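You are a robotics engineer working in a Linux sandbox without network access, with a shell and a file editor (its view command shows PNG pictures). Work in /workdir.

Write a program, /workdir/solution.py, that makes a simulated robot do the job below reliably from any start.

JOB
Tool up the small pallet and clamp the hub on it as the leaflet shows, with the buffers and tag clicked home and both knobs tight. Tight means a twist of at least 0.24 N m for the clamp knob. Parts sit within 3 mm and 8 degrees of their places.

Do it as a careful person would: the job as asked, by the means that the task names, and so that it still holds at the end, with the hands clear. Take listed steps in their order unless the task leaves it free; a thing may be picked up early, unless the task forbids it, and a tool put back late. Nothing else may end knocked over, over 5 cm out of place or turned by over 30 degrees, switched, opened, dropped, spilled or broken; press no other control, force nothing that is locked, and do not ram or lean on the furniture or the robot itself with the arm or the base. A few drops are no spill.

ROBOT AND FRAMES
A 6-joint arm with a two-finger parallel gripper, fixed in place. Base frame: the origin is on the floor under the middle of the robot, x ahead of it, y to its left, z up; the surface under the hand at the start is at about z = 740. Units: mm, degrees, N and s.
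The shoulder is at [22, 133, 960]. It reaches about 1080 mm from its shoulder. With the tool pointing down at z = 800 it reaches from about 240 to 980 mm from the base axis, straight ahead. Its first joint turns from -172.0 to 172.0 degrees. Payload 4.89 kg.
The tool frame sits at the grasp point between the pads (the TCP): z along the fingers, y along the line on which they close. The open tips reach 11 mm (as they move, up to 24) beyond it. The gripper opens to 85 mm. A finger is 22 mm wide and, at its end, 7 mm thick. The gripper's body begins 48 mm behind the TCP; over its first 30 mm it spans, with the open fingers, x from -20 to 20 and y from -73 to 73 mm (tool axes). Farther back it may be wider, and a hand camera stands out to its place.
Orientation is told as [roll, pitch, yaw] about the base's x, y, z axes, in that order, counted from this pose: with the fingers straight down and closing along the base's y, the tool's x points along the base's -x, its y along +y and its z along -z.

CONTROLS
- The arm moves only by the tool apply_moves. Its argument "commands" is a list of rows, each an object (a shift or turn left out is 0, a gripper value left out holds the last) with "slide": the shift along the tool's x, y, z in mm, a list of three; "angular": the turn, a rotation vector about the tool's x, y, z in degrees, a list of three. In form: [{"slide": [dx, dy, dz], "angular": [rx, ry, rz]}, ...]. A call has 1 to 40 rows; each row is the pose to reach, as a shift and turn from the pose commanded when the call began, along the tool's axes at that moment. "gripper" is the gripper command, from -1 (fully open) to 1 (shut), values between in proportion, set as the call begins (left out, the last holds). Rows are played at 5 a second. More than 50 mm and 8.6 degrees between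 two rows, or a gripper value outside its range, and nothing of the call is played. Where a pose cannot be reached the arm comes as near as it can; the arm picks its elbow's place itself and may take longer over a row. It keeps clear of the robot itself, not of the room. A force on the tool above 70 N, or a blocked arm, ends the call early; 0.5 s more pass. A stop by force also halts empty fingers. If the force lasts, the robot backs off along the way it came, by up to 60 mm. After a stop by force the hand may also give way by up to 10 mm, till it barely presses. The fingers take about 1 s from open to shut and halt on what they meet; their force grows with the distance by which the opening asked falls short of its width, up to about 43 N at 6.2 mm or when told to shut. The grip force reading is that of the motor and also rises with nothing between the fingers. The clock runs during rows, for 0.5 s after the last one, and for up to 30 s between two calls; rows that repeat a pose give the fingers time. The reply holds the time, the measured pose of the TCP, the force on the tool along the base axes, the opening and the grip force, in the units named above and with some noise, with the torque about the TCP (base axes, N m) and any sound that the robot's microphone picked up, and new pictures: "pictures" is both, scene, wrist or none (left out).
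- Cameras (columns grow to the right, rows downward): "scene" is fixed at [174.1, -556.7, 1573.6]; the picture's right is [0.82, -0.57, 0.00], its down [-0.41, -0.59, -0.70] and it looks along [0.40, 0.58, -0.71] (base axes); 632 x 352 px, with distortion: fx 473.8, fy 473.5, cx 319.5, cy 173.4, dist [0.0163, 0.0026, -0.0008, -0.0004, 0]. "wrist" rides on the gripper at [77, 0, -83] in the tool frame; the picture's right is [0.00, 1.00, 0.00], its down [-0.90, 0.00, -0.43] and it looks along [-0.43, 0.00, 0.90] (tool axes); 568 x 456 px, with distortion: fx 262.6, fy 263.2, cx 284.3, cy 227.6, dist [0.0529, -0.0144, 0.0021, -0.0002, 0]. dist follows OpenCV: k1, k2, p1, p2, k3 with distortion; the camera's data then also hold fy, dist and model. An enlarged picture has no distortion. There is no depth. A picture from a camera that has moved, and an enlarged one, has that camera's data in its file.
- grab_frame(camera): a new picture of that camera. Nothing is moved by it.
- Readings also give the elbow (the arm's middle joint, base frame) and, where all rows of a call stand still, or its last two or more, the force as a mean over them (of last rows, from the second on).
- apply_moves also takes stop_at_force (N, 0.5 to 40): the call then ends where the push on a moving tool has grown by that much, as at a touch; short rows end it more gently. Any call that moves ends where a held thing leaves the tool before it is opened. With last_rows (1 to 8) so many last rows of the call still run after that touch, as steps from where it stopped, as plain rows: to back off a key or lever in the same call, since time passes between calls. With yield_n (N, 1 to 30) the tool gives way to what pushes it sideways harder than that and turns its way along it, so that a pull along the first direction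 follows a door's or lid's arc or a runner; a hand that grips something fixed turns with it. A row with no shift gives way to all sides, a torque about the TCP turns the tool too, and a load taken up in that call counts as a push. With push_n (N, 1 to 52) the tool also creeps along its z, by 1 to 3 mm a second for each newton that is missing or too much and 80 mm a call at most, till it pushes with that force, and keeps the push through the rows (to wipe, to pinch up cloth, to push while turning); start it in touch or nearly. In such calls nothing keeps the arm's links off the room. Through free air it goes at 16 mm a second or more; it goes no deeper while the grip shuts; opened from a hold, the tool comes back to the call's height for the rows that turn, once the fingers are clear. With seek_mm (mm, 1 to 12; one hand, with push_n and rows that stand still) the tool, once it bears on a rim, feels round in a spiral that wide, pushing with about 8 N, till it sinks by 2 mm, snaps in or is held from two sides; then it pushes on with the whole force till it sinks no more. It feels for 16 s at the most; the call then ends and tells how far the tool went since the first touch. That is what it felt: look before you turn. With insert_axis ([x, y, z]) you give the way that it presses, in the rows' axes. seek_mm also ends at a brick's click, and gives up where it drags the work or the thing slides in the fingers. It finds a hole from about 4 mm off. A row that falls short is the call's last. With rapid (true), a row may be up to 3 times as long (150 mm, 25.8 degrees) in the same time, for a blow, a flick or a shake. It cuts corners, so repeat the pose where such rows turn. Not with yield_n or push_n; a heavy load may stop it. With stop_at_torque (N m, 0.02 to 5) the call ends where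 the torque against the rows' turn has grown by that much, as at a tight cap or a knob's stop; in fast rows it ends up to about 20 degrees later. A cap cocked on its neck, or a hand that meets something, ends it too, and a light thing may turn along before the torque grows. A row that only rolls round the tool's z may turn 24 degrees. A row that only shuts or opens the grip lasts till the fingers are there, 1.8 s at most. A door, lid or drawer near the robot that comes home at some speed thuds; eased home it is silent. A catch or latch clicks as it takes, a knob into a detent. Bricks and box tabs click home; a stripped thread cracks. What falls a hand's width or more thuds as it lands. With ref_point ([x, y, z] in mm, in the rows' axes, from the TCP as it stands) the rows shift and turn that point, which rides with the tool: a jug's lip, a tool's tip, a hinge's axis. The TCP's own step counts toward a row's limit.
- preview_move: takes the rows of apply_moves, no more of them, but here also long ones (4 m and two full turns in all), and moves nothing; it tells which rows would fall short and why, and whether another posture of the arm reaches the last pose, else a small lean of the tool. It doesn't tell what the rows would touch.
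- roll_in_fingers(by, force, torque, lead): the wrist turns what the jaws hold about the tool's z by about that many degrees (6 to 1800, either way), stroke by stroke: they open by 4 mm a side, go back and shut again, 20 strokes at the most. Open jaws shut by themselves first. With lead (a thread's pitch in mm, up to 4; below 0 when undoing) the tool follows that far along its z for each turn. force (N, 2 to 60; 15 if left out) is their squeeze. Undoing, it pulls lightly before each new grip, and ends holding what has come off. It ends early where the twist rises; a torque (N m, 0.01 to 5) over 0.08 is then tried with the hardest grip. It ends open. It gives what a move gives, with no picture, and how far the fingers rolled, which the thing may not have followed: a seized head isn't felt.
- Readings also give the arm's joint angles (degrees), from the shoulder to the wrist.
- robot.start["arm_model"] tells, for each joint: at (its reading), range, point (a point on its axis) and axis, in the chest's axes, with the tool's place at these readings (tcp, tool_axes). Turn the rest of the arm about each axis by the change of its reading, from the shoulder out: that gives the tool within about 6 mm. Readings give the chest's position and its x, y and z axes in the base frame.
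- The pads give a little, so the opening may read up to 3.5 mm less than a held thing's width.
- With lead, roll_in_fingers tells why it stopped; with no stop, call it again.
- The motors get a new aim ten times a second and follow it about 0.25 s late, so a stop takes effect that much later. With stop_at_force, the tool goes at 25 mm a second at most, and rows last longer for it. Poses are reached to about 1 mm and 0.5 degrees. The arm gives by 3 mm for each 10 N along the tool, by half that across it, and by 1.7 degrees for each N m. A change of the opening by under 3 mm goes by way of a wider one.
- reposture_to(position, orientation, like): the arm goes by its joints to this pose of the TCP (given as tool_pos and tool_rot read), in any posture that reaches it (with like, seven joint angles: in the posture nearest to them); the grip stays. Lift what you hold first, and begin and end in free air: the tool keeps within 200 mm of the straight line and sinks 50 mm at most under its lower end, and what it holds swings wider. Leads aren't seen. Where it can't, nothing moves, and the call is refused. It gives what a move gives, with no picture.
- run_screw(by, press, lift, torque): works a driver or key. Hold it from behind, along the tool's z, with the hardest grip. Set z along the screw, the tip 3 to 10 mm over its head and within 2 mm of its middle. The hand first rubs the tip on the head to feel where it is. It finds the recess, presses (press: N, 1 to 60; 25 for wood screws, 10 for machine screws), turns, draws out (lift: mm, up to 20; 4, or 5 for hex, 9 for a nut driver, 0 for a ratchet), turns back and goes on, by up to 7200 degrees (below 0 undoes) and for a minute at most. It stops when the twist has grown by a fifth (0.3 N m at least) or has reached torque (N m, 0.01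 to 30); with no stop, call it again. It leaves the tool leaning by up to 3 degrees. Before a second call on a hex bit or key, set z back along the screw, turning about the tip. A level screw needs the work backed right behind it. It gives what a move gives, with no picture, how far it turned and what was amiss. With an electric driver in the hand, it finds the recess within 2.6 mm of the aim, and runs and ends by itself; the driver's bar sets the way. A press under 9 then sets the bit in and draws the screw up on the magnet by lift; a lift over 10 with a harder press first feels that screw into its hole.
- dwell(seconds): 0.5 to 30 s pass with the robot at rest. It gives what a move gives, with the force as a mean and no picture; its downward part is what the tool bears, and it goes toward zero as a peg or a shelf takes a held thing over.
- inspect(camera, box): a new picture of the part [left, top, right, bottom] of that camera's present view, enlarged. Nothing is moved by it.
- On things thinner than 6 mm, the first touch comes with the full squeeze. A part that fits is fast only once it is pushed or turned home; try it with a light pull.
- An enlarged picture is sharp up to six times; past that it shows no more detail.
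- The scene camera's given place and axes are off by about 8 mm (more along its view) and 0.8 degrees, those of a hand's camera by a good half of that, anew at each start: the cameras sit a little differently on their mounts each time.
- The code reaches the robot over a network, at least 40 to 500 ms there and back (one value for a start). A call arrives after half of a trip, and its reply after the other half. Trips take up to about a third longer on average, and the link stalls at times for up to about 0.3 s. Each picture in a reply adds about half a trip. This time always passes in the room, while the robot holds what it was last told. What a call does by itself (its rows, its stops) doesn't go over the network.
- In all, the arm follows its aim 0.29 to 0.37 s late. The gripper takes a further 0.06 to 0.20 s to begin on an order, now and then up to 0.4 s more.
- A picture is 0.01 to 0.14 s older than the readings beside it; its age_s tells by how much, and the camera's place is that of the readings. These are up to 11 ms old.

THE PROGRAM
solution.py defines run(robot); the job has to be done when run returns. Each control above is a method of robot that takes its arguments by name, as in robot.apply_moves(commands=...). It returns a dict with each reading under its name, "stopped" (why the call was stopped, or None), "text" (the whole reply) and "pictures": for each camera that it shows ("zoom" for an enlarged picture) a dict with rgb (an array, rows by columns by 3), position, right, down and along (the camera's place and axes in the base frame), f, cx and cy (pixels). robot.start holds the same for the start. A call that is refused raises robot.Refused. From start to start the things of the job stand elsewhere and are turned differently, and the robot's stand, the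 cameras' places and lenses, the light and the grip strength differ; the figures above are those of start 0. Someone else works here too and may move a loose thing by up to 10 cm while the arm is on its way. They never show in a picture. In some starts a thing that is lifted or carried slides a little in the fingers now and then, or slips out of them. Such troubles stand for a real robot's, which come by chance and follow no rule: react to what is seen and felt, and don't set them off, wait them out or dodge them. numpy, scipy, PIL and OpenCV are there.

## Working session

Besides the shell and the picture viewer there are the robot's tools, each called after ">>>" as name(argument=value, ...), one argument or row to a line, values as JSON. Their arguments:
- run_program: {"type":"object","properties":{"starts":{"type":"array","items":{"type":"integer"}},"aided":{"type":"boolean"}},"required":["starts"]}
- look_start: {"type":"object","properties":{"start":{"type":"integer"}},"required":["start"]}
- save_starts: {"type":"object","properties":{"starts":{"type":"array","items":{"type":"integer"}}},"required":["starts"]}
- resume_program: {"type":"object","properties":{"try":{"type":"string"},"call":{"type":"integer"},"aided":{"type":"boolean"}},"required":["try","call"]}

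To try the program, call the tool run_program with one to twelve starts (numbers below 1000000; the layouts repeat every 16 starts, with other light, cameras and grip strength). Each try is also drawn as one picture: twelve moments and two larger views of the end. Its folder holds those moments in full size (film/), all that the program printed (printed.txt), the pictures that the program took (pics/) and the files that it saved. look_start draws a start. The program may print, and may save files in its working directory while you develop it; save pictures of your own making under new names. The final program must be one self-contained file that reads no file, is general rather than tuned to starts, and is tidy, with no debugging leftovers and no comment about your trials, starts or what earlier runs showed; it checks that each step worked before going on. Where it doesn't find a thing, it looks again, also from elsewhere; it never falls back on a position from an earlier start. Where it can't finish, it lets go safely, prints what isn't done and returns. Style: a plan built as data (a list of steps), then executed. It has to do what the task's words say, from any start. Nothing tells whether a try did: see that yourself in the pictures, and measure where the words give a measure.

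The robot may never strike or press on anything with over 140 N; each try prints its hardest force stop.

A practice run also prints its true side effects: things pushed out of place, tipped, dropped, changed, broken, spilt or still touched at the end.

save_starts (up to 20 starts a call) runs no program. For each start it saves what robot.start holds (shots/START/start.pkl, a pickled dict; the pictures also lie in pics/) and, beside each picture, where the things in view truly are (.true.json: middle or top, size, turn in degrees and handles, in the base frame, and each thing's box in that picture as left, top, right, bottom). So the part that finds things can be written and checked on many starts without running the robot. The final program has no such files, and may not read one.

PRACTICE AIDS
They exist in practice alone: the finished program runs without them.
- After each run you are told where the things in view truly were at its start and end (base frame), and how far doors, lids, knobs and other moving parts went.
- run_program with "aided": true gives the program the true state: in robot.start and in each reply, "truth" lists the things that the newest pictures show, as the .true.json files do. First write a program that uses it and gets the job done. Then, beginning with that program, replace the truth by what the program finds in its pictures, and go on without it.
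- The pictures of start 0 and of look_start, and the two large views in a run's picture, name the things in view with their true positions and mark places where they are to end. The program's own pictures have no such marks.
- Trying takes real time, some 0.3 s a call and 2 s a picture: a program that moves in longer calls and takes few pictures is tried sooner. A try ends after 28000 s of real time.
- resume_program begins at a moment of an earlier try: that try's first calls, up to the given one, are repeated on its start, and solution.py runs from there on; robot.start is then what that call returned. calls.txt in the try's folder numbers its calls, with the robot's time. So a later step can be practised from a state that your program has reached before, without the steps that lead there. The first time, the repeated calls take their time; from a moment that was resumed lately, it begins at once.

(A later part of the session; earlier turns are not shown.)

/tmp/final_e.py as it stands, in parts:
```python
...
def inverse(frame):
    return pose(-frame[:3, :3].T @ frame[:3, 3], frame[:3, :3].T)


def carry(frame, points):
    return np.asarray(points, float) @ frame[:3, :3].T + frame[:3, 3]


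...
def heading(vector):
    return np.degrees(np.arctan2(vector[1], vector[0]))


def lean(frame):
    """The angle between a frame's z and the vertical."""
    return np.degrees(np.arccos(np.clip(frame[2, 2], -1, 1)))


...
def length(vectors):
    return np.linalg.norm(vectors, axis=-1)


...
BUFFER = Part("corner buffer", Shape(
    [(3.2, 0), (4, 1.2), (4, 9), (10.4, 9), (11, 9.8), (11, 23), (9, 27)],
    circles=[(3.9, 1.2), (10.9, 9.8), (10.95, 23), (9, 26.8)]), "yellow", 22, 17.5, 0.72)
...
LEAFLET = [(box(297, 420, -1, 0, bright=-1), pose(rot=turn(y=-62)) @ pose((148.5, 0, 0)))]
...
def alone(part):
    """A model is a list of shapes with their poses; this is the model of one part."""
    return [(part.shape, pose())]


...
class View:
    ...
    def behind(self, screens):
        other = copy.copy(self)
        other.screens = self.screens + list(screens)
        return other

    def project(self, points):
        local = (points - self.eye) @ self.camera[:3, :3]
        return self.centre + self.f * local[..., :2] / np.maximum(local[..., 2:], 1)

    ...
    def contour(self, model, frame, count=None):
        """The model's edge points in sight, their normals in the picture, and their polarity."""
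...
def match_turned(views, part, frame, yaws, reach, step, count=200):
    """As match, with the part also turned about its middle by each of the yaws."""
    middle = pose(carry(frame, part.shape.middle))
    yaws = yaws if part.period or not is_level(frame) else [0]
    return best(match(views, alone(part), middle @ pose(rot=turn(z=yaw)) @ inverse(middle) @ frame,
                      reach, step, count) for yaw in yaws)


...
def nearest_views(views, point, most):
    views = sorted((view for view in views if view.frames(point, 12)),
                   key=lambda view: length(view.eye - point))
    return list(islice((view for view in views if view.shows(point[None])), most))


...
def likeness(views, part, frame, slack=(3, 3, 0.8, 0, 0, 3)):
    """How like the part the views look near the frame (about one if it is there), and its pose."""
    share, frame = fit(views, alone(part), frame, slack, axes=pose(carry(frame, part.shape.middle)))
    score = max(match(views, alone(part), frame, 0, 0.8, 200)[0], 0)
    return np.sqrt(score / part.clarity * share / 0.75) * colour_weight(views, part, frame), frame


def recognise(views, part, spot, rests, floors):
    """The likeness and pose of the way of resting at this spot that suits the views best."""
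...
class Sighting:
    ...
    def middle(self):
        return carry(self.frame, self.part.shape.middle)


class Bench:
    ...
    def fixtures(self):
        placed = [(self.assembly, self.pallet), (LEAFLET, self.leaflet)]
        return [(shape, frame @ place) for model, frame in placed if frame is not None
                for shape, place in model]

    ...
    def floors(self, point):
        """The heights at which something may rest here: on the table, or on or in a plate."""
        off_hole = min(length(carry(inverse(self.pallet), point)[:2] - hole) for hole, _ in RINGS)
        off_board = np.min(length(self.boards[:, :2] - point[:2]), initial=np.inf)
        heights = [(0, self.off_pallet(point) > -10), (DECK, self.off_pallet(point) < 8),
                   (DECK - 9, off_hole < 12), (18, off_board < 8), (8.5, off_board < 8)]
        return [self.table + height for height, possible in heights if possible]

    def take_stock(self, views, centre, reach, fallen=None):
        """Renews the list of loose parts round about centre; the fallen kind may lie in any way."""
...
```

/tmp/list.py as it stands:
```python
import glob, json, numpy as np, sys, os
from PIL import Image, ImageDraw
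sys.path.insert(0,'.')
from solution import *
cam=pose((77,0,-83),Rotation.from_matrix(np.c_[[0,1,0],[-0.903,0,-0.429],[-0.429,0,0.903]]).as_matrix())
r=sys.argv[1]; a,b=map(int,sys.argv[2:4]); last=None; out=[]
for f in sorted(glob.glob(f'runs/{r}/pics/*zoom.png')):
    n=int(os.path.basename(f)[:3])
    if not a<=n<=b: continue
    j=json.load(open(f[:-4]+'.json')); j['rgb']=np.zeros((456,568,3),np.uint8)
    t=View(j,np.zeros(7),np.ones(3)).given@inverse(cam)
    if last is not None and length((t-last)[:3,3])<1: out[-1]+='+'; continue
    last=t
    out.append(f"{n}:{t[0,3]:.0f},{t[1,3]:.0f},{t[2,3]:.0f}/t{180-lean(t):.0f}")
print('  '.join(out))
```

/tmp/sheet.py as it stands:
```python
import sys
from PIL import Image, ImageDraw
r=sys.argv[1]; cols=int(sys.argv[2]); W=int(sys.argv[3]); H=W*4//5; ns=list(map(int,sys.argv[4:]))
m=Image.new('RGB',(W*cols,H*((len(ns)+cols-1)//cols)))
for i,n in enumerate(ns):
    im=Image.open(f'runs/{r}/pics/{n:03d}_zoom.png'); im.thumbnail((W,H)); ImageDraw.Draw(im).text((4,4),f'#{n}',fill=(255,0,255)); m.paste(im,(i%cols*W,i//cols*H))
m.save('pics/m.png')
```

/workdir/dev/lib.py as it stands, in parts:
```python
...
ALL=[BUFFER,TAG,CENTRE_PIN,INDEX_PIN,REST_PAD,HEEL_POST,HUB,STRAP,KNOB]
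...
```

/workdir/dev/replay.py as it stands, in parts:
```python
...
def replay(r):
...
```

```bash
cd /workdir && python3 /tmp/list.py 061_start400068 28 200 && cat src/20_vision.py
```

```text
28:814,-349,1057/t11+  31:887,-69,1056/t11+  35:860,218,1056/t11+  38:739,479,1055/t11+  42:535,682,1056/t11+  45:272,803,1055/t11+  49:631,187,923/t0  51:551,348,924/t0  54:546,278,943/t15  56:615,280,892/t15  59:549,269,984/t0  61:544,251,924/t0  67:842,-37,885/t0  70:810,-25,829/t0  74:809,-25,779/t0  80:703,130,1031/t0+  83:712,-27,1032/t0+  87:826,63,1031/t0+  92:833,75,866/t1  95:775,75,828/t0  99:774,74,778/t0  102:449,412,882/t1  105:474,347,822/t1+  117:479,327,867/t1  120:522,60,862/t1  123:463,69,829/t0  127:462,69,778/t0  131:497,69,883/t0  133:509,137,823/t0+  142:512,157,866/t0  145:768,144,864/t0  149:709,144,829/t0  152:709,145,779/t0  155:687,106,882/t0  158:641,161,825/t0+  167:629,176,867/t0  170:839,98,881/t1  173:730,192,1032/t0+  176:756,33,1030/t0+  179:862,133,1031/t0+  185:440,-31,1056/t0+  188:398,171,1055/t0+  191:260,324,1055/t0+  194:326,516,1054/t0+  198:513,364,1056/t0+
# ---------------------------------------------------------------- pictures

COLOURS = {  # hue, its tolerance, the least and the most saturation
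    "yellow": (52, 14, 0.5, 1), "brass": (48, 14, 0.35, 0.9), "green": (140, 35, 0.25, 1),
    "red": (0, 14, 0.45, 1), "orange": (18, 13, 0.45, 1), "blue": (220, 22, 0.3, 1),
    "grey": (0, 181, 0, 0.28), "wood": (42, 22, 0.2, 1)}
FINGER, KNUCKLE, LINKAGE = box(22, 14, -38, 0), box(28, 26, -54, -36), box(40, 60, -100, -52)


def finger_reach(opening):
    """How far the fingertips stand beyond the tool point."""
    return np.interp(opening, [0, 20, 34, 50, 68, 85], [24, 24.1, 23.2, 21, 17, 11])


def finger_model(tool, opening):
    return [(shape, tool @ pose((0, side * (opening / 2 + shape.hull[:, 1].max()),
                                 finger_reach(opening))))
            for shape in (FINGER, KNUCKLE, LINKAGE) for side in (-1, 1)]


def packed(image):
    """The image in hundredths, which takes half of the memory."""
    return np.int16(np.rint(100 * np.minimum(image, 327)))


def sample(image, pixels):
    """The image's values at pixels of any shape; zero outside."""
    flat = pixels.reshape(-1, 2).astype(np.float32)
    padded = np.pad(flat, ((0, 512 - len(flat) % 512), (0, 0))).reshape(-1, 512, 2)
    values = cv2.remap(image, padded, None, cv2.INTER_LINEAR).reshape(-1, *image.shape[2:])
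    values = values[:len(flat)] / np.float32(100 if image.dtype == np.int16 else 1)
    return values.reshape(*pixels.shape[:-1], *image.shape[2:])


class View:
    """An undistorted picture with its camera, and the shapes known to stand in its way."""

    def __init__(self, picture, mount, tint, screens=()):
        self.rgb, self.tint = np.asarray(picture["rgb"]), tint
        axes = np.c_[picture["right"], picture["down"], picture["along"]]
        self.given = pose(picture["position"], Rotation.from_matrix(axes).as_matrix())
        self.given_f = picture["f"]
        self.centre = np.array([picture["cx"], picture["cy"]])
        self.screens = list(screens)
        self.tool = None
        self.cache = {}
        self.remount(mount)

    def remount(self, mount):
        """Corrects the camera by a shift, a turn and a change of focal length in per cent."""
        self.camera = self.given @ pose(mount[:3], turn(*mount[3:6]))
        self.eye = self.camera[:3, 3]
        self.f = self.given_f * (1 + mount[6] / 100)
        return self

    def behind(self, screens):
        other = copy.copy(self)
        other.screens = self.screens + list(screens)
        return other

    def project(self, points):
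        local = (points - self.eye) @ self.camera[:3, :3]
        return self.centre + self.f * local[..., :2] / np.maximum(local[..., 2:], 1)

    def scale(self, point):
        """Pixels to the mm."""
        return self.f / max((point - self.eye) @ self.camera[:3, 2], 1)

    def frames(self, points, border=3):
        pixels = self.project(points)
        return ((pixels > border) & (pixels < np.array(self.rgb.shape[1::-1]) - 1 - border)).all(-1)

    def shows(self, points, screens=()):
        seen = self.frames(points)
        for shape, frame in [*screens, *self.screens]:
            back = inverse(frame)
            seen[seen] = ~shape.hides(carry(back, points[seen]), carry(back, self.eye))
        return seen

    def open_area(self):
        """A mask of the pixels that no screen covers."""
        key = ("open", len(self.screens))
        if key not in self.cache:
            self.cache[key] = np.ones(self.rgb.shape[:2], np.uint8)
            for shape, frame in self.screens:
                corners = np.clip(self.project(carry(frame, shape.hull)), -2e4, 2e4)
                cv2.fillConvexPoly(self.cache[key], cv2.convexHull(np.int32(corners)), 0)
        return self.cache[key]

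    def contour(self, model, frame, count=None):
        """The model's edge points in sight, their normals in the picture, and their polarity."""
        placed = [(shape, frame @ place) for shape, place in model]
        rows = []
        for shape, place in placed:
            own = shape.outline(carry(inverse(place), self.eye)).reshape(-1, 3, 3) @ place[:3, :3].T
            own[:, 0] += place[:3, 3]
            rows.append(own)
        rows = np.vstack(rows)
        rows = rows[::max(1, len(rows) // count) if count else 1]
        points, tangents, brighter = rows[self.shows(rows[:, 0], placed)].transpose(1, 0, 2)
        pixels = self.project(points)
        normals = unit(self.project(points + 0.1 * tangents) - pixels)[:, ::-1] * [1, -1]
        polarity = np.sign(((self.project(points + 0.1 * brighter) - pixels) * normals).sum(1))
        return points, normals, polarity * brighter.any(1)

    def blurred(self, blur):
        """The picture without its colour cast, spread by blur px."""
        return cv2.GaussianBlur(self.rgb / np.float32(self.tint), (0, 0), blur)

    def colour(self, name):
        """A mask of the pixels of that colour."""
        if name not in self.cache:
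            hue, saturation, value = cv2.split(cv2.cvtColor(self.blurred(0.8), cv2.COLOR_RGB2HSV))
            middle, tolerance, least, most = COLOURS[name]
            self.cache[name] = np.uint8((np.abs(wrap(hue - middle)) < tolerance) & (value > 22)
                                        & (saturation >= least) & (saturation <= most))
        return self.cache[name]

    def shade(self):
        """Brightness, as a share of the table's."""
        grey = self.blurred(1.0).max(2)
        light = grey > 0.55 * np.percentile(grey, 85)
        return grey / np.float32(np.median(grey[light]))

    def edge_field(self, blur):
        """Edges as vectors at twice their angle, each no longer than one, spread by blur px."""
        octave = round(2 * np.log2(max(blur, 0.7))) / 2
        if octave not in self.cache:
            blur = 2 ** octave
            smooth = self.blurred(blur)
            gx, gy = (cv2.Sobel(smooth, -1, *order) * (blur / 8) for order in ((1, 0), (0, 1)))
            power = (gx ** 2 + gy ** 2).sum(2)
            field = np.dstack([(gx ** 2 - gy ** 2).sum(2), (2 * gx * gy).sum(2)])
            self.cache[octave] = packed(field / (power + 1.5 + 4 * np.median(power))[..., None])
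        return self.cache[octave]

    def find_edges(self, points, normals, polarity, reach):
        """How far along each normal the best edge lies, in px, and how distinct it is."""
        count = int(np.ceil(reach * 2)) + 2
        steps = np.arange(-count, count + 1) / 2
        pixels = self.project(points)[:, None] + steps[:, None] * normals[:, None]
        sideways = normals[:, None, ::-1] * [1, -1]
        if "smooth" not in self.cache:
            self.cache["smooth"] = packed(self.blurred(0.7))
        profile = sum(sample(self.cache["smooth"], pixels + k * sideways) for k in (-1, 0, 1)) / 3
        slope = profile[:, 2:] - profile[:, :-2]
        strength = np.sqrt((slope ** 2).mean(2)) * (slope.sum(2) * polarity[:, None] >= 0)
        before, here, after = strength[:, :-2], strength[:, 1:-1], strength[:, 2:]
        merit = np.sqrt(here) * (here >= before) * (here > after)
        top = np.arange(len(points)), (merit * np.exp(-(steps[2:-2] / reach) ** 2)).argmax(1)
        bend = np.maximum(2 * here[top] - before[top] - after[top], 1e-6)
        offsets = steps[2:-2][top[1]] + np.clip((after[top] - before[top]) / bend, -1, 1) / 4
        power = merit[top] ** 4
        return offsets, power / (power + 2.5)


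def score_map(views, model, frame, reach, step, count):
    """How well the model's edges agree with the views, over a level square of shifts."""
    shifts = grid((0, 0, 0), reach, step)
    total, weight = np.zeros(shifts.shape[:2]), min(0.15 * count, 30)
    for view in views:
        points, normals, _ = view.contour(model, frame, count)
        if len(points):
            field = view.edge_field(0.5 * step * view.scale(frame[:3, 3]))
            doubled = np.c_[normals[:, 0] ** 2 - normals[:, 1] ** 2, 2 * normals.prod(1)]
            edges = sample(field, view.project(points + shifts[:, :, None]))
            total += np.einsum("yxpk,pk->yx", edges, doubled)
            weight += len(points)
    return total / weight


def match(views, model, frame, reach, step, count=70):
    """The best score within reach of the frame, and the pose there."""
    scores = score_map(views, model, frame, reach, step, count)
    shifts = grid((0, 0, 0), reach, step).reshape(-1, 3)
    return scores.max(), shifted(frame, shifts[scores.argmax()])


def match_turned(views, part, frame, yaws, reach, step, count=200):
    """As match, with the part also turned about its middle by each of the yaws."""
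    middle = pose(carry(frame, part.shape.middle))
    yaws = yaws if part.period or not is_level(frame) else [0]
    return best(match(views, alone(part), middle @ pose(rot=turn(z=yaw)) @ inverse(middle) @ frame,
                      reach, step, count) for yaw in yaws)


def fit(views, model, frame, slack, reaches=(1.5, 0.8, 0.4, 0.4), axes=None):
    """Draws the model onto the edges in the views; gives the share found and the pose.

    slack tells how far it may be off along and about each of the axes (by default the
    base's, at the model's origin).
    """
    axes = pose(frame[:3, 3]) if axes is None else axes
    stiffness = 1 / np.maximum(slack, 1e-4) ** 2
    change, share, now = np.zeros(6), 0.0, frame
    for reach in reaches:
        slopes, gaps, weights, spreads = [], [], [], []
        for view in views:
            points, normals, polarity = view.contour(model, now)
            if not len(points):
                continue
            scale = view.scale(points.mean(0))
            offsets, distinct = view.find_edges(points, normals, polarity, max(reach * scale, 1.5))
            ways = [np.broadcast_to(axis, points.shape) for axis in axes[:3, :3].T]
            ways += [np.radians(np.cross(axis, points - axes[:3, 3])) for axis in axes[:3, :3].T]
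            moves = view.project(points + 0.01 * np.array(ways)) - view.project(points)
            slopes.append((moves * normals).sum(2).T / 0.01 / scale)
            gaps.append(offsets / scale)
            weights.append(distinct)
            spreads.append(np.full(len(points), max(0.45 * reach, 0.6 / scale)))
        if not slopes:
            return 0.0, frame
        slopes, gaps, weights, spreads = map(np.concatenate, (slopes, gaps, weights, spreads))
        step = np.zeros(6)
        for _ in range(6):
            trust = weights / (spreads ** 2 + (gaps - slopes @ step) ** 2) / 4
            step = np.linalg.solve((slopes.T * trust) @ slopes + np.diag(stiffness),
                                   slopes.T @ (trust * gaps) - stiffness * change)
        change += step
        share = np.sum(weights * np.exp(-((gaps - slopes @ step) / spreads) ** 2 / 4))
        share /= len(gaps) + 5
        now = axes @ pose(change[:3], turn(*change[3:])) @ inverse(axes) @ frame
    return share, now


def blend(views, images, points):
    """The mean over the views of each one's image at these points, and how many show them."""
    total, count = 0, 0
    for view, image in zip(views, images):
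        pixels = view.project(points)
        shown = sample(view.open_area(), pixels)
        total, count = total + shown * sample(image, pixels), count + shown
    return total / np.maximum(count, 1), count


def peaks(values, spacing, least, most):
    """The indices of the highest local maxima of a map."""
    tops = (values == cv2.dilate(values, np.ones((spacing, spacing)))) & (values > least)
    chosen = []
    for index in sorted(map(tuple, np.argwhere(tops)), key=lambda index: -values[index]):
        if len(chosen) < most and all(length(np.subtract(index, c)) > spacing / 2 for c in chosen):
            chosen.append(index)
    return chosen


def nearest_views(views, point, most):
    views = sorted((view for view in views if view.frames(point, 12)),
                   key=lambda view: length(view.eye - point))
    return list(islice((view for view in views if view.shows(point[None])), most))


def coloured_spots(views, part, centre, reach):
    """Places where the part's colour shows, or for a grey part, grey edges."""
    points = grid(centre + 12 * UP, reach, 3.0)
    masks = [view.colour(part.colour) for view in views]
    if part.colour == "grey":
        masks = [cv2.erode(mask, np.ones((5, 5))) * length(view.edge_field(1.0))
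                 for view, mask in zip(views, masks)]
    amount = blend(views, masks, points)[0]
    blur = part.shape.size / 9
    spot = cv2.GaussianBlur(amount, (0, 0), blur) - cv2.GaussianBlur(amount, (0, 0), 3 * blur)
    return [points[index] for index in peaks(spot, 7, 0.03, 40 if part.colour == "grey" else 20)]


def outlined_spots(views, part, centre, reach):
    """Places where edges show that suit the part standing on the table."""
    step, half = 1.6, 18
    scores = np.block([[score_map(nearest_views(views, tile + part.shape.middle, 3), alone(part),
                                  pose(tile), half * step, step, 50) for tile in row]
                       for row in grid(centre, reach, (2 * half + 1) * step)])
    points = grid(centre + 12 * UP, len(scores) // 2 * step, step)
    return [points[index] for index in peaks(scores, 13, 0.18, 35)]


def colour_weight(views, part, frame):
    """One if the part's place in the views has its colour, else less."""
    points = carry(frame, np.vstack([share * part.width * compass(6) + part.waist * UP
                                     for share in (0.2, 0.3, 0.4)]))
    shown = np.concatenate([
        sample(view.colour(part.colour), view.project(points))[view.shows(points)]
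        for view in views])
    share = shown.sum() / max(len(shown), 1)
    return np.interp(share, (0.6, 0.85) if part.colour == "grey" else (0, 0.4), (0.2, 1))


def likeness(views, part, frame, slack=(3, 3, 0.8, 0, 0, 3)):
    """How like the part the views look near the frame (about one if it is there), and its pose."""
    share, frame = fit(views, alone(part), frame, slack, axes=pose(carry(frame, part.shape.middle)))
    score = max(match(views, alone(part), frame, 0, 0.8, 200)[0], 0)
    return np.sqrt(score / part.clarity * share / 0.75) * colour_weight(views, part, frame), frame


def recognise(views, part, spot, rests, floors):
    """The likeness and pose of the way of resting at this spot that suits the views best."""
    found = []
    for rest in rests:
        period = part.period if is_level(rest) else 360
        base = shifted(rest, -carry(rest, part.shape.middle) * [1, 1, 0])
        for floor in floors:
            rough = [match(views[:3], alone(part), pose((*spot[:2], floor), turn(z=yaw)) @ base,
                           8 + 0.4 * part.shape.size, 2.0, 60)
                     for yaw in np.arange(0, max(period, 1), 10 if period == 30 else 15)]
            for _, frame in sorted(rough, key=lambda entry: -entry[0])[:1 + len(rough) // 8]:
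                frame = match_turned(views, part, frame, (-6, -3, 0, 3, 6), 2.4, 0.8)[1]
                found.append(likeness(views, part, frame))
    score, frame = best(found)
    if score > 0.45 and is_level(frame) and 0 < part.period < 360:
        frame = match_turned(views, part, frame, np.arange(0, part.period, 3), 0, 0.8)[1]
        score, frame = likeness(views, part, frame)
    if len(rests) > 1 and len(views) > 1 and 0.3 < score < 0.85:
        propped = frame
        for _ in range(3):
            other, propped = likeness(views, part, propped, (3, 3, 4, 10, 10, 5))
        if other > max(0.85, score + 0.15):
            return other, propped
    return score, frame


def detect(views, part, centre, reach, rests, floors):
    """Scored poses, best first, of the part resting in the given ways round about centre."""
    spots = outlined_spots(views, part, centre, reach) if part.colour == "grey" else []
    if not spots or len(rests) > 1:
        spots += coloured_spots(views, part, centre, reach)
    found = []
    for spot in spots:
        near = nearest_views(views, spot, 4)
        if near:
            found.append(recognise(near, part, spot, rests, floors(spot)))
    distinct = []
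    for score, frame in sorted(found, key=lambda entry: -entry[0]):
        middle = carry(frame, part.shape.middle)
        if all(length(middle - carry(other, part.shape.middle)) > 0.9 * part.width
               for _, other in distinct):
            distinct.append((score, frame))
    return distinct


def orient_pallet(views, model, frame):
    """The score and pose of the pallet, turned end for end if its holes fit better so."""
    return best((np.mean([match([view], model, way, 4, 1.0, 900)[0] for view in views]), way)
                for way in (frame, frame @ pose(rot=turn(z=180))))


def find_pallet(views, model, centre, reach, rises=(0,)):
    """The score and pose of the pallet, a dark rectangle that may seem raised by these amounts."""
    points = grid(centre + DECK * UP, reach, 4.0)
    dark, count = blend(views, [np.float32(view.shade() < 0.56) for view in views], points)
    dark = np.float32((dark - 0.4) * (count > 0.5))
    tries = []
    for yaw in range(0, 180, 3):
        beyond = beyond_plate(grid((0, 0, 0), 180, 4.0) @ turn(z=yaw))
        response = cv2.filter2D(dark, -1, np.float32(2.0 * (beyond < 0) - (beyond < 25)))
        tries.append((response.max(), yaw, points.reshape(-1, 3)[response.argmax()] - DECK * UP))
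    _, yaw, at = best(tries)
    near = sorted(views, key=lambda view: -view.frames(at + PLATE.hull / 2).sum())[:3]
    rough = [match(near, model, pose(at + rise * UP, turn(z=yaw + change)),
                   8 + 0.5 * abs(rise), 2.0, 250)
             for change, rise in product(np.arange(-4.5, 5, 1.5), rises)]
    frame = best(rough)[1]
    return orient_pallet(near, model, fit(near, model, frame, (3, 3, 3, 0, 0, 2), (3, 2, 1, 1))[1])


def find_leaflet(views, centre, bearing):
    """The score and pose of the leaflet, which stands beyond centre and faces about this way."""
    beyond = centre + 300 * compass(1, bearing)[0]
    tries = []
    for yaw in bearing + np.arange(-48, 49, 4):
        for at in grid(beyond, 160, 160).reshape(-1, 3):
            frame = pose(at, turn(z=yaw))
            near = sorted(views, key=lambda view: -view.frames(carry(frame, LEAFLET_FACE)).sum())
            tries.append(match(near[:6], LEAFLET, frame, 80, 10.0, 40))
    finals = []
    for _, frame in sorted(tries, key=lambda entry: -entry[0])[:8]:
        frame = fit(views, LEAFLET, frame, (15, 15, 0, 0, 0, 4), (16, 12, 8, 5, 3))[1]
        finals.append(match(views, LEAFLET, frame, 3, 3.0, 300))
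    return best(finals)


def calibrate(views, pallet):
    """The camera's correction, the pallet's pose and the misfit in px, from views of the rings."""
    holes = np.array([(*hole, DECK) for hole, _ in RINGS])
    unknowns = np.zeros(13)
    spread = np.array([5, 5, 8, 0.6, 0.6, 0.6, 1, 20, 20, 20, 0.3, 0.3, 5])

    def placed(values):
        return pallet @ pose(values[7:10], turn(*values[10:]))

    def misses(values, sightings):
        gaps = [view.remount(values).project(carry(placed(values), holes[seen])) - pixels
                for view, seen, pixels in sightings]
        return np.r_[np.concatenate(gaps).ravel() / 0.3, values / spread]

    for reach, rises in ((32, (-8, 0, 8)), (12, (0,)), (4, (0,))):
        sightings = []
        for view in views:
            view.remount(unknowns)
            start = best(match([view], BARE_PALLET, shifted(placed(unknowns), rise * UP),
                               reach, 2.0, 400) for rise in rises)[1]
            share, frame = fit([view], BARE_PALLET, start, (5, 5, 10, 2, 2, 3), (4, 3, 2, 1, 1, 1))
            seen = view.shows(carry(frame, holes))
            if share > 0.5:
                sightings.append((view, seen, view.project(carry(frame, holes[seen]))))
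        if sightings:
            unknowns = least_squares(misses, unknowns, args=(sightings,), x_scale=spread).x
    if len(sightings) < len(views) - 1:
        return unknowns[:7], pallet, np.inf
    return unknowns[:7], placed(unknowns), 0.3 * np.std(misses(unknowns, sightings)[:-13])
```

```bash
cd /workdir && python3 /tmp/sheet.py 061_start400068 4 400 80 81 83 84 87 88 170 173 174 176 177 179
```

```text
(no output)
```

View /workdir/pics/m.png

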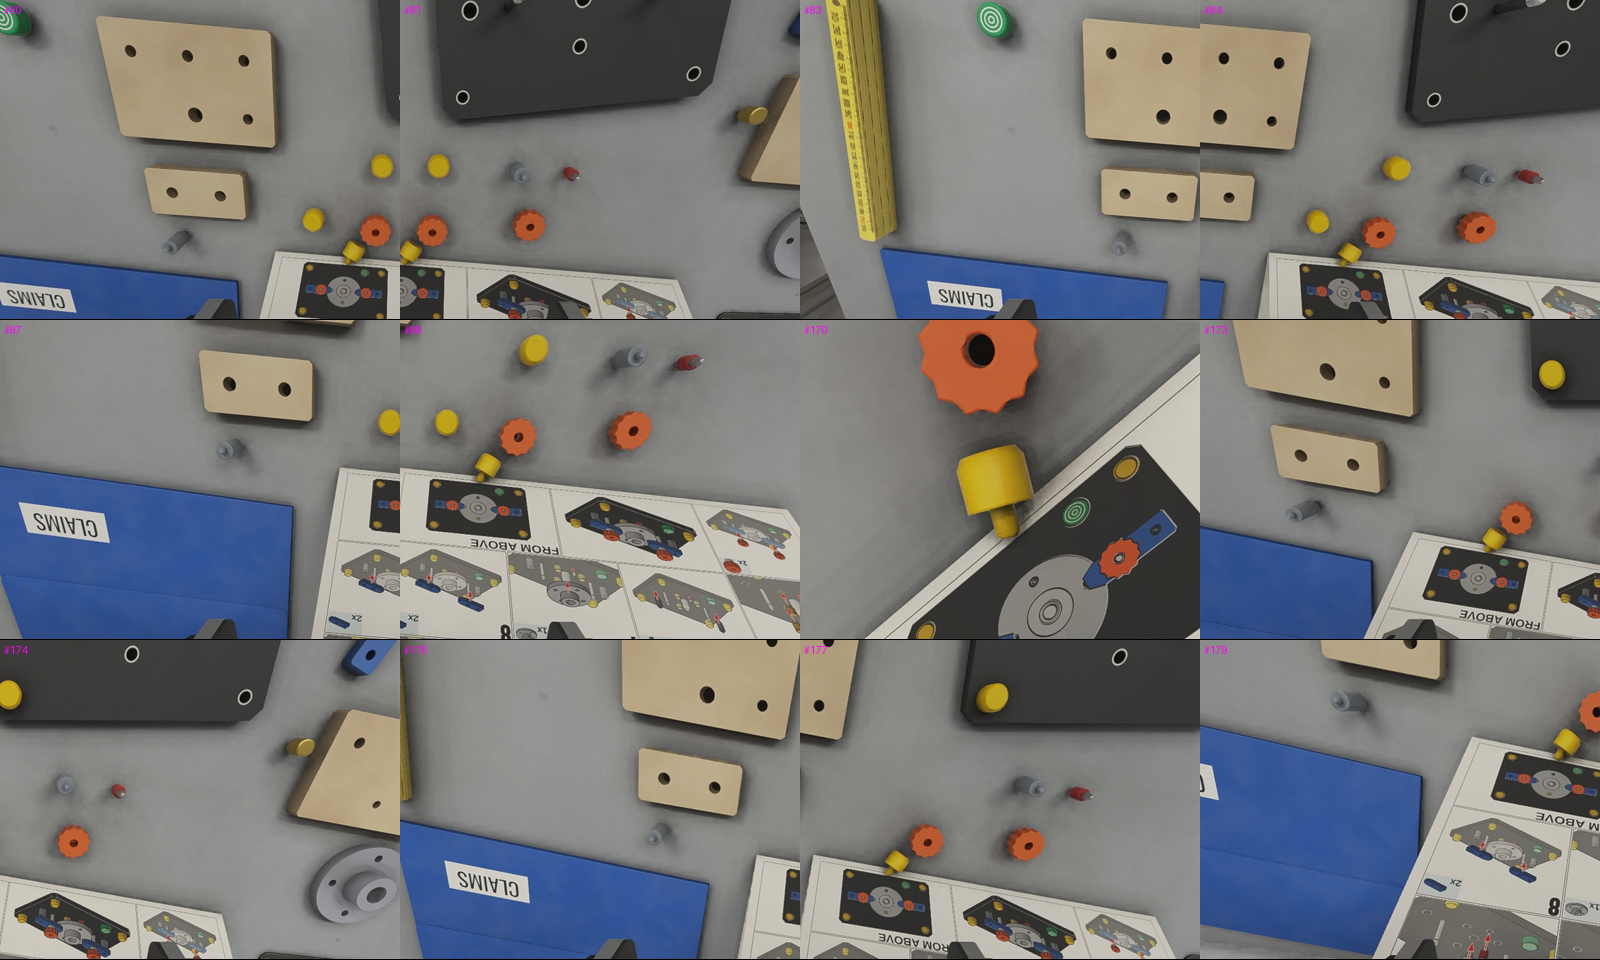

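```bash
cd /workdir && grep -n "LEAFLET" -A3 src/10_shapes.py && cat dev/lib.py && sed -n 1,125p src/10_shapes.py
```

```text
189:LEAFLET = [(box(297, 420, -1, 0, bright=-1), pose(rot=turn(y=-62)) @ pose((148.5, 0, 0)))]
190:LEAFLET_FACE = carry(LEAFLET[0][1], grid((0, 0, 0), 1, 0.04).reshape(-1, 3) * [148.5, 210, 0])
191-
192-
193-def beyond_plate(points):
import sys,glob,json,time,pickle; sys.path.insert(0,'/workdir/dev')
from util import *
np.set_printoptions(suppress=True,linewidth=170,precision=2)
for f in sorted(glob.glob('/workdir/src/[0-8]*.py')): exec(compile(open(f).read(),f,'exec'))
ALL=[BUFFER,TAG,CENTRE_PIN,INDEX_PIN,REST_PAD,HEEL_POST,HUB,STRAP,KNOB]
def truth(i):
    T={}
    for c in ('scene','wrist'):
        for t in json.load(open(f'/workdir/shots/{i%16}/pics/000_{c}.true.json'))['things']: T[(t['name'],tuple(t['centre']))]=t
    return list(T.values())
def draw(view,model,frame,im=None,col=(255,0,255)):
    im=np.clip(view.rgb,0,255).astype(np.uint8) if im is None else im
    P,_,_=view.contour(model,frame)
    for u,v in view.project(P): cv2.circle(im,(int(round(u*8)),int(round(v*8))),6,col,-1,cv2.LINE_AA,3)
    return im
def sheet(ims,cols,out='/workdir/pics/m.png',scale=1):
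    ims=list(ims)+[0*ims[0]]*(-len(ims)%cols)
    im=np.vstack([np.hstack(ims[i:i+cols]) for i in range(0,len(ims),cols)])
    if scale!=1: im=cv2.resize(im,None,fx=scale,fy=scale,interpolation=cv2.INTER_AREA)
    Image.fromarray(im).save(out)
exec(open('/workdir/src/90_plan.py').read())
import re,io,zlib
def rundir(r): return sorted(glob.glob(f'/workdir/runs/{r}*'))[0]
def state(r,call=None):
    N={'robot':None}
    for k,v in list(globals().items()):
        if isinstance(v,Part): N[k]=v; N[k+'.shape']=v.shape
        elif isinstance(v,Shape): N[k]=v
    for i,st in enumerate(PLAN): N[f'PLAN{i}']=st
    class U(pickle.Unpickler):
        def persistent_load(s,k): return globals()[k[4:]] if k[:4]=='cls:' else np.zeros((*map(int,k[4:].split(',')),3),np.uint8) if k[:4]=='img:' else N[k]
    cs=sorted(int(re.findall(r'state_(\d+)',f)[0]) for f in glob.glob(rundir(r)+'/state_*'))
    c=max([x for x in cs if x<=call] or cs[:1]) if call else cs[0]
    return U(io.BytesIO(zlib.decompress(open(rundir(r)+f'/state_{c}.bin','rb').read()))).load()[0]
def views_of(r,lo,hi=None,bench=None):
    d=rundir(r); b=bench or state(r,lo).bench; txt=open(d+'/printed.txt').read(); V=[]; op=85
    fs=sorted(glob.glob(d+'/pics/*zoom.png'),key=lambda f:int(f.split('/')[-1].split('_')[0]))
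    for l in txt.split('\n'):
        m=re.search(r'#\d+ t.* o ([\d.]+)',l)
        if m: op=float(m[1])
        m=re.search(r'#(\d+) pic(\d+)',l)
        if m and lo<=int(m[1])<=(hi or lo):
            v=View(load(fs[int(m[2])-1]),b.mount,b.tint); v.tool=v.given@inverse(b.camera_in_tool); v.screens=finger_model(v.tool,op); V.append(v)
    return V
# ---------------------------------------------------------------- shapes

def circle_edge(radius, z, at=(0, 0), bright=0):
    """Edge rows: point, tangent, and the way to the brighter side where that is known."""
    spokes = compass(int(np.clip(4 * radius, 8, 60)))
    return np.c_[radius * spokes + [*at, z], np.cross(UP, spokes), bright * spokes]


def line_edge(start, end, spacing, bright=0):
    count = max(2, int(length(end - start) / spacing))
    points = np.linspace(start, end, 2 * count + 1)[1::2]
    tangent = np.tile(unit(end - start), (count, 1))
    return np.c_[points, tangent, bright * np.cross(tangent, UP)]


class Shape:
    """A turned profile [(radius, z)] and/or a prism (corners, low, high), with its edges."""

    def __init__(self, profile=(), prism=None, circles=(), bright=0):
        self.profile = np.array(profile, float).reshape(-1, 2)
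        self.prism = prism
        edges = [circle_edge(*circle) for circle in circles]
        hull = [radius * compass(24) + z * UP for radius, z in self.profile]
        if prism:
            corners, low, high = prism
            corners = np.c_[corners, np.zeros(len(corners))]
            corners = corners[np.argsort(heading(corners.T))]
            following = np.roll(corners, -1, 0)
            self.sectors = heading(corners.T)
            self.walls = unit(np.cross(following - corners, UP))
            self.wall_gaps = (self.walls * corners).sum(1)
            for z in (low, high):
                hull.append(corners + z * UP)
                edges += [line_edge(a + z * UP, b + z * UP, 4 if bright else 2, bright)
                          for a, b in zip(corners, following)]
        self.edges = np.vstack(edges)
        self.hull = np.vstack(hull)
        self.height = self.hull[:, 2].max()
        self.middle = (self.hull[:, 2].min() + self.height) / 2 * UP
        self.size = length(self.hull - self.middle).max()

    def holds(self, points, inset=0.12):
        """Which points lie inside."""
        z = points[..., 2]
        inside = np.zeros(z.shape, bool)
        if len(self.profile):
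            radii, levels = self.profile.T
            limit = np.minimum(np.interp(z - inset, levels, radii, 0, 0),
                               np.interp(z + inset, levels, radii, 0, 0))
            inside |= np.hypot(points[..., 0], points[..., 1]) < limit - inset
        if self.prism:
            wall = np.searchsorted(self.sectors, heading(np.moveaxis(points, -1, 0))) - 1
            inside |= (((points * self.walls[wall]).sum(-1) < self.wall_gaps[wall] - inset)
                       & (z > self.prism[1] + inset) & (z < self.prism[2] - inset))
        return inside

    def hides(self, points, eye):
        """Which points the shape hides from the eye."""
        rays = unit(eye - points)
        nearest = ((self.middle - points) * rays).sum(1)
        half = self.size ** 2 - length(self.middle - points) ** 2 + nearest ** 2
        passing = np.flatnonzero((half > 0) & (nearest + np.sqrt(np.abs(half)) > 0.5))
        nearest, half = nearest[passing, None], np.sqrt(half[passing, None])
        entry = np.maximum(nearest - half, 0.5)
        steps = entry + (nearest + half - entry) * np.linspace(0, 1, 24) ** 1.7
        hidden = np.zeros(len(points), bool)
        hidden[passing] = self.holds(
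            points[passing, None] + steps[..., None] * rays[passing, None]).any(1)
        return hidden

    def outline(self, eye):
        """Edge rows of the creases, and of the lines where the eye grazes a turned face."""
        rows = [self.edges]
        for (r0, z0), (r1, z1) in zip(self.profile, self.profile[1:]):
            if z1 - z0 < 2:
                continue
            graze = (r0 + (r1 - r0) * (eye[2] - z0) / (z1 - z0)) / max(length(eye[:2]), 1e-6)
            for sign in (-1, 1) if abs(graze) < 0.9 else ():
                spoke = compass(1, heading(eye) + sign * np.degrees(np.arccos(graze)))[0]
                start, end = r0 * spoke + z0 * UP, r1 * spoke + z1 * UP
                across = length(np.cross(unit(end - start), unit(eye - start)))
                rows.append(line_edge(start, end, 1.2 / max(across, 0.05)))
        return np.vstack(rows)

    def filling(self, step):
        """Points all through the shape."""
        ticks = [np.arange(low + step / 2, high, step)
                 for low, high in zip(self.hull.min(0), self.hull.max(0))]
        points = np.stack(np.meshgrid(*ticks), -1).reshape(-1, 3)
        return points[self.holds(points, 0)]

    @cached_property
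    def skin(self):
        """Points all over the surface."""
        points = self.filling(3.0)
        shell = points[~self.holds(points, 2.5)]
        bands = [np.interp(z, *self.profile.T[::-1]) * compass(16) + z * UP
                 for z in (np.linspace(*self.profile[[0, -1], 1], 16) if len(self.profile) else ())]
        return np.vstack([shell, self.edges[:, :3], *bands])

    @cached_property
    def lies(self):
        """The poses, other than upright, in which the shape can rest on a level surface."""
        rim = self.hull[:, 1:] if not len(self.profile) else self.hull[:, ::2]
        hull, centre_of_mass = ConvexHull(rim), self.filling(1.0).mean(0)[1:]
        result = []
        for (a, b), (*normal, gap) in zip(rim[hull.simplices], hull.equations):
            balance = (centre_of_mass - a) @ unit(b - a)
            if (normal[0] > -1e-6 and normal[1] > -0.99 and length(b - a) > 7
                    and -0.5 < balance < length(b - a) + 0.5):
                result.append(pose(-gap * UP, turn(x=-90 - heading(normal))))
        return result


def box(size_x, size_y, low, high, bright=0):
    corners = [(x * size_x / 2, y * size_y / 2) for x in (-1, 1) for y in (-1, 1)]
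    return Shape(prism=(corners, low, high), bright=bright)


def mirrored(corners):
    return [(x, side * y) for x, y in corners for side in (-1, 1)]


@dataclass(frozen=True, eq=False)
class Part:
```

```bash
cd /workdir && cat > /tmp/r1.py <<'E'
exec(open('/workdir/dev/replay.py').read())
b,view=replay('061_start400068')
print('leaflet',b.leaflet[:3,3].round(1),heading(b.leaflet[:3,0]), 'table',b.table)
vs=[view(k) for k in (80,81,83,84,87,88)]
old=list(b.loose)
b.take_stock(vs,np.array([800,30,740.]),240,fallen=BUFFER)
for s in b.loose:
    if s.part is BUFFER: print(s.middle.round(1),round(lean(s.frame),1),round(s.score,2), carry(inverse(b.leaflet),s.middle).round(1))
s=min((s for s in b.loose if s.part is BUFFER),key=lambda s:length(s.middle[:2]-(816,118)))
for v in (view(170).behind(b.fixtures()[1:]),view(170)):
    frame = match_turned([v], BUFFER, s.frame, (-8, -4, 0, 4, 8), 9, 0.75)[1]
    print(likeness([v],BUFFER,frame)[0], len(v.contour(alone(BUFFER),frame)[0]))
for vv in ([v.behind(b.fixtures()[1:]) for v in vs],vs):
    spot=np.array([816,118,752.])
    sc,fr=recognise(nearest_views(vv,spot,4),BUFFER,spot,BUFFER.rests,b.floors(spot)); print(sc,carry(fr,BUFFER.shape.middle).round(1),lean(fr))
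pickle.dump((b.mount,b.tint,b.pallet,b.leaflet,b.table),open('/tmp/b68.pkl','wb'))
v=view(170); im=v.rgb.copy()
for model,fr,c in ((LEAFLET,b.leaflet,(255,0,255)),(alone(BUFFER),s.frame,(0,255,255))):
    for p in v.project(v.contour(model,fr)[0]): cv2.circle(im,tuple(int(x) for x in p),1,c,-1)
Image.fromarray(im).save('pics/m.png')
E
python3 /tmp/r1.py
```

```text
leaflet [827.5 238.6 740. ] -1.0626750268026235 table 740.5581631377916
[773.7  74.8 754.6] 0.0 1.03 [ -50.7 -164.8   14.6]
[461.6  69.  754.1] 0.0 1.01 [-362.6 -176.4   14.1]
[709.4 143.6 754.4] 0.0 1.01 [-116.2  -97.2   14.4]
[812.2 122.5 751.5] 51.3 0.67 [ -13.1 -116.4   11.5]
0.48209429583635816 112
0.48209429583635816 112
0.6414738364433238 [812.5 122.9 751.1] 51.34019175081806
0.6414738364433238 [812.5 122.9 751.1] 51.34019175081806
```

View /workdir/pics/m.png

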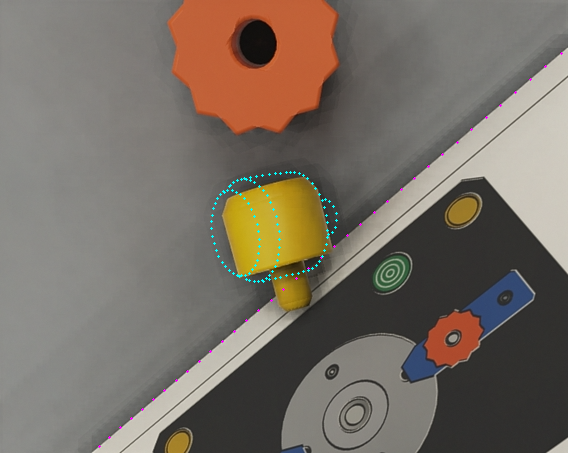

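```bash
cd /workdir && sed -n 125,202p src/10_shapes.py && cat src/00_head.py && python3 -c "
exec(open('dev/lib.py').read())
for p in ALL: print(p.name,[round(lean(r)) for r in p.rests])"
```

```text
class Part:
    name: str
    shape: Shape
    colour: str
    width: float           # between the fingers
    waist: float           # the height at which it is held
    clarity: float         # the score that its edges reach in a good picture
    period: float = 0      # the turn after which it looks the same; 0 if it is round
    flats: float = 0       # the turn between the ways in which it can be held; 0 for any

    @property
    def rests(self):
        """The ways in which it can rest; a plain prism is the same either way up."""
        return [pose()] + [lie for lie in self.shape.lies
                           if len(self.shape.profile) or lean(lie) < 170]


BUFFER = Part("corner buffer", Shape(
    [(3.2, 0), (4, 1.2), (4, 9), (10.4, 9), (11, 9.8), (11, 23), (9, 27)],
    circles=[(3.9, 1.2), (10.9, 9.8), (10.95, 23), (9, 26.8)]), "yellow", 22, 17.5, 0.72)
TAG = Part("data tag", Shape(
    [(5, 0), (6, 1.2), (6, 8), (12.6, 8), (13, 8.5), (13, 20), (12, 21)],
    circles=[(5.9, 1.2), (12.9, 8.3), (12.95, 19.9), (9.2, 21), (8.2, 21), (6, 21), (5, 21)]),
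    "green", 26, 16, 0.82)
CENTRE_PIN = Part("centre pin", Shape(
    [(4, 0), (5, 1.5), (5, 9), (8.6, 9), (9.5, 10.3), (9.5, 38), (6, 46)],
    circles=[(4.9, 1.5), (9.4, 10.3), (9.5, 38), (6.1, 45.7), (5.9, 46)]), "grey", 19, 26, 0.52)
INDEX_PIN = Part("index pin", Shape(
    [(2.2, 0), (3, 1), (3, 9), (5.2, 9), (6, 10), (6, 22.4), (5.4, 23), (3.3, 23), (3.3, 31),
     (1.5, 36)], circles=[(2.9, 1), (5.95, 10), (5.95, 22.5), (1.5, 36)]), "red", 12, 17.5, 0.58)
REST_PAD = Part("rest pad", Shape(
    [(3.2, 0), (4, 1.2), (4, 9), (7.2, 9), (8, 9.8), (8, 23.7), (7, 25)],
    circles=[(3.9, 1.2), (7.95, 9.8), (7.95, 23.7), (7, 25)]), "brass", 16, 17.5, 0.68)
HEEL_POST = Part("heel post", Shape(
    [(4, 0), (5, 1.2), (5, 9), (7, 9), (8, 10), (8, 36.4), (7.6, 37), (3, 37), (3, 41), (1.5, 44)],
    circles=[(4.9, 1.2), (7.9, 10), (7.8, 36.8), (3, 37), (1.5, 44)]), "grey", 16, 26, 0.54)
HUB = Part("flanged hub", Shape(
    [(47.7, 0), (47.9, 12), (20, 12), (20, 32)],
    circles=[(47.7, 0), (47.8, 12), (19.9, 32), (10.1, 32, (0, 0), 1)]
    + [(4.1, 12, 35 * spoke[:2], 1) for spoke in compass(4)]), "grey", 40, 21, 0.85, period=90)
STRAP = Part("strap clamp", Shape(
    prism=(mirrored([(-36.8, 6), (-25, 11.9), (35, 11.9), (36.8, 10)]), 0, 12),
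    circles=[(4.9, 12, (-7, 0), 1), (4, 12, (25, 0), 1)]),
    "blue", 24, 7.5, 0.8, period=360, flats=90)
KNOB = Part("clamp knob", Shape(
    [(9, 0), (9, 12)], prism=(np.r_[16.9 * compass(12, 15), 15.3 * compass(12)][:, :2], 12, 26),
    circles=[(9, 0), (4.3, 0), (4.3, 26)]), "orange", 33, 18.5, 0.74, period=30, flats=30)

DECK = 16.0  # the height of the pallet's top
CORNER_HOLES = [(-106, -68), (106, -68), (106, 68), (-106, 68)]
TAG_HOLE, CENTRE_HOLE, INDEX_HOLE = (-56, -66), (0, 0), (0, -35)
PAD_HOLES = [(0, 36), (-31.18, -18), (31.18, -18)]
POST_HOLES = [(-96, 0), (96, 0)]
STUDS = [(-64, 0), (64, 0)]
RINGS = ([(hole, 5.55) for hole in CORNER_HOLES + PAD_HOLES]
         + [(hole, 6.55) for hole in POST_HOLES + [CENTRE_HOLE]]
         + [(TAG_HOLE, 7.55), (INDEX_HOLE, 4.55)])
PLATE = Shape(
    prism=(mirrored([(-125, 77.5), (-115, 87.5), (115, 87.5), (125, 77.5)]), 0, DECK), bright=1,
    circles=[(radius - 0.75 * side, DECK, hole, side)
             for hole, radius in RINGS for side in (-1, 1)])
STUD = Shape([(4, 0), (4, 47.6), (3.1, 49)], circles=[(3.1, 49)])
BARE_PALLET = [(PLATE, pose())] + [(STUD, pose((*stud, DECK))) for stud in STUDS]

LEAFLET = [(box(297, 420, -1, 0, bright=-1), pose(rot=turn(y=-62)) @ pose((148.5, 0, 0)))]
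LEAFLET_FACE = carry(LEAFLET[0][1], grid((0, 0, 0), 1, 0.04).reshape(-1, 3) * [148.5, 210, 0])


def beyond_plate(points):
    """How far points in the pallet's frame lie beyond its outline."""
    return (np.abs(points) - PLATE.hull.max(0))[..., :2].max(-1)


def alone(part):
    """A model is a list of shapes with their poses; this is the model of one part."""
    return [(part.shape, pose())]


"""Tools up the small pallet and clamps the hub on it, in the order of the leaflet.

Things are found by fitting their edges to pictures of the wrist camera, which is first
calibrated on the pallet. Lengths are in mm, angles in degrees, poses are 4 x 4 matrices.
"""
import copy
from dataclasses import dataclass
from functools import cached_property
from itertools import islice, product

import cv2
import numpy as np
from scipy.optimize import least_squares
from scipy.spatial import ConvexHull, cKDTree
from scipy.spatial.transform import Rotation

UP = np.array([0.0, 0.0, 1.0])
TABLE_Z = 740.0


class Setback(Exception):
    """A step did not work this time, and may be tried again."""


# ---------------------------------------------------------------- poses

def pose(at=(0, 0, 0), rot=None):
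    result = np.eye(4)
    result[:3, 3] = at
    if rot is not None:
        result[:3, :3] = rot
    return result


def turn(x=0.0, y=0.0, z=0.0):
    return Rotation.from_rotvec([x, y, z], degrees=True).as_matrix()


def rotvec(rot):
    return Rotation.from_matrix(rot[:3, :3]).as_rotvec(degrees=True)


def inverse(frame):
    return pose(-frame[:3, :3].T @ frame[:3, 3], frame[:3, :3].T)


def carry(frame, points):
    return np.asarray(points, float) @ frame[:3, :3].T + frame[:3, 3]


def shifted(frame, by):
    return pose(frame[:3, 3] + by, frame[:3, :3])


def heading(vector):
    return np.degrees(np.arctan2(vector[1], vector[0]))


def lean(frame):
    """The angle between a frame's z and the vertical."""
    return np.degrees(np.arccos(np.clip(frame[2, 2], -1, 1)))


def is_upright(frame):
    return lean(frame) < 5


def is_level(frame):
    """Whether a frame is upright or upside down."""
    return abs(frame[2, 2]) > 0.99


def facing(frame):
    """The heading of a level frame's x, or else of its z."""
    return heading(frame[:3, 0 if is_level(frame) else 2])


def best(entries):
    """The entry that begins with the highest score."""
    return max(entries, key=lambda entry: entry[0])


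def wrap(angle, period=360.0):
    return (angle + period / 2) % period - period / 2


def length(vectors):
    return np.linalg.norm(vectors, axis=-1)


def unit(vectors):
    return vectors / np.maximum(length(vectors), 1e-9)[..., None]


def compass(count, start=0.0):
    """Level unit vectors, evenly spread."""
    angles = np.radians(start + np.arange(count) * 360 / count)
    return np.c_[np.cos(angles), np.sin(angles), np.zeros(count)]


def grid(centre, reach, step):
    """A level square of points, as rows (y) by columns (x) by 3."""
    ticks = np.arange(-round(reach / step), round(reach / step) + 1) * step
    x, y = np.meshgrid(ticks, ticks)
    return np.stack([x, y, 0 * x], -1) + np.asarray(centre, float)


corner buffer [0, 180, 90, 51]
data tag [0, 180, 90, 46]
centre pin [0, 90, 180]
index pin [0, 90]
rest pad [0, 180, 90]
heel post [0, 90]
flanged hub [0, 89, 180]
strap clamp [0, 90]
clamp knob [0, 90, 180, 59]
```

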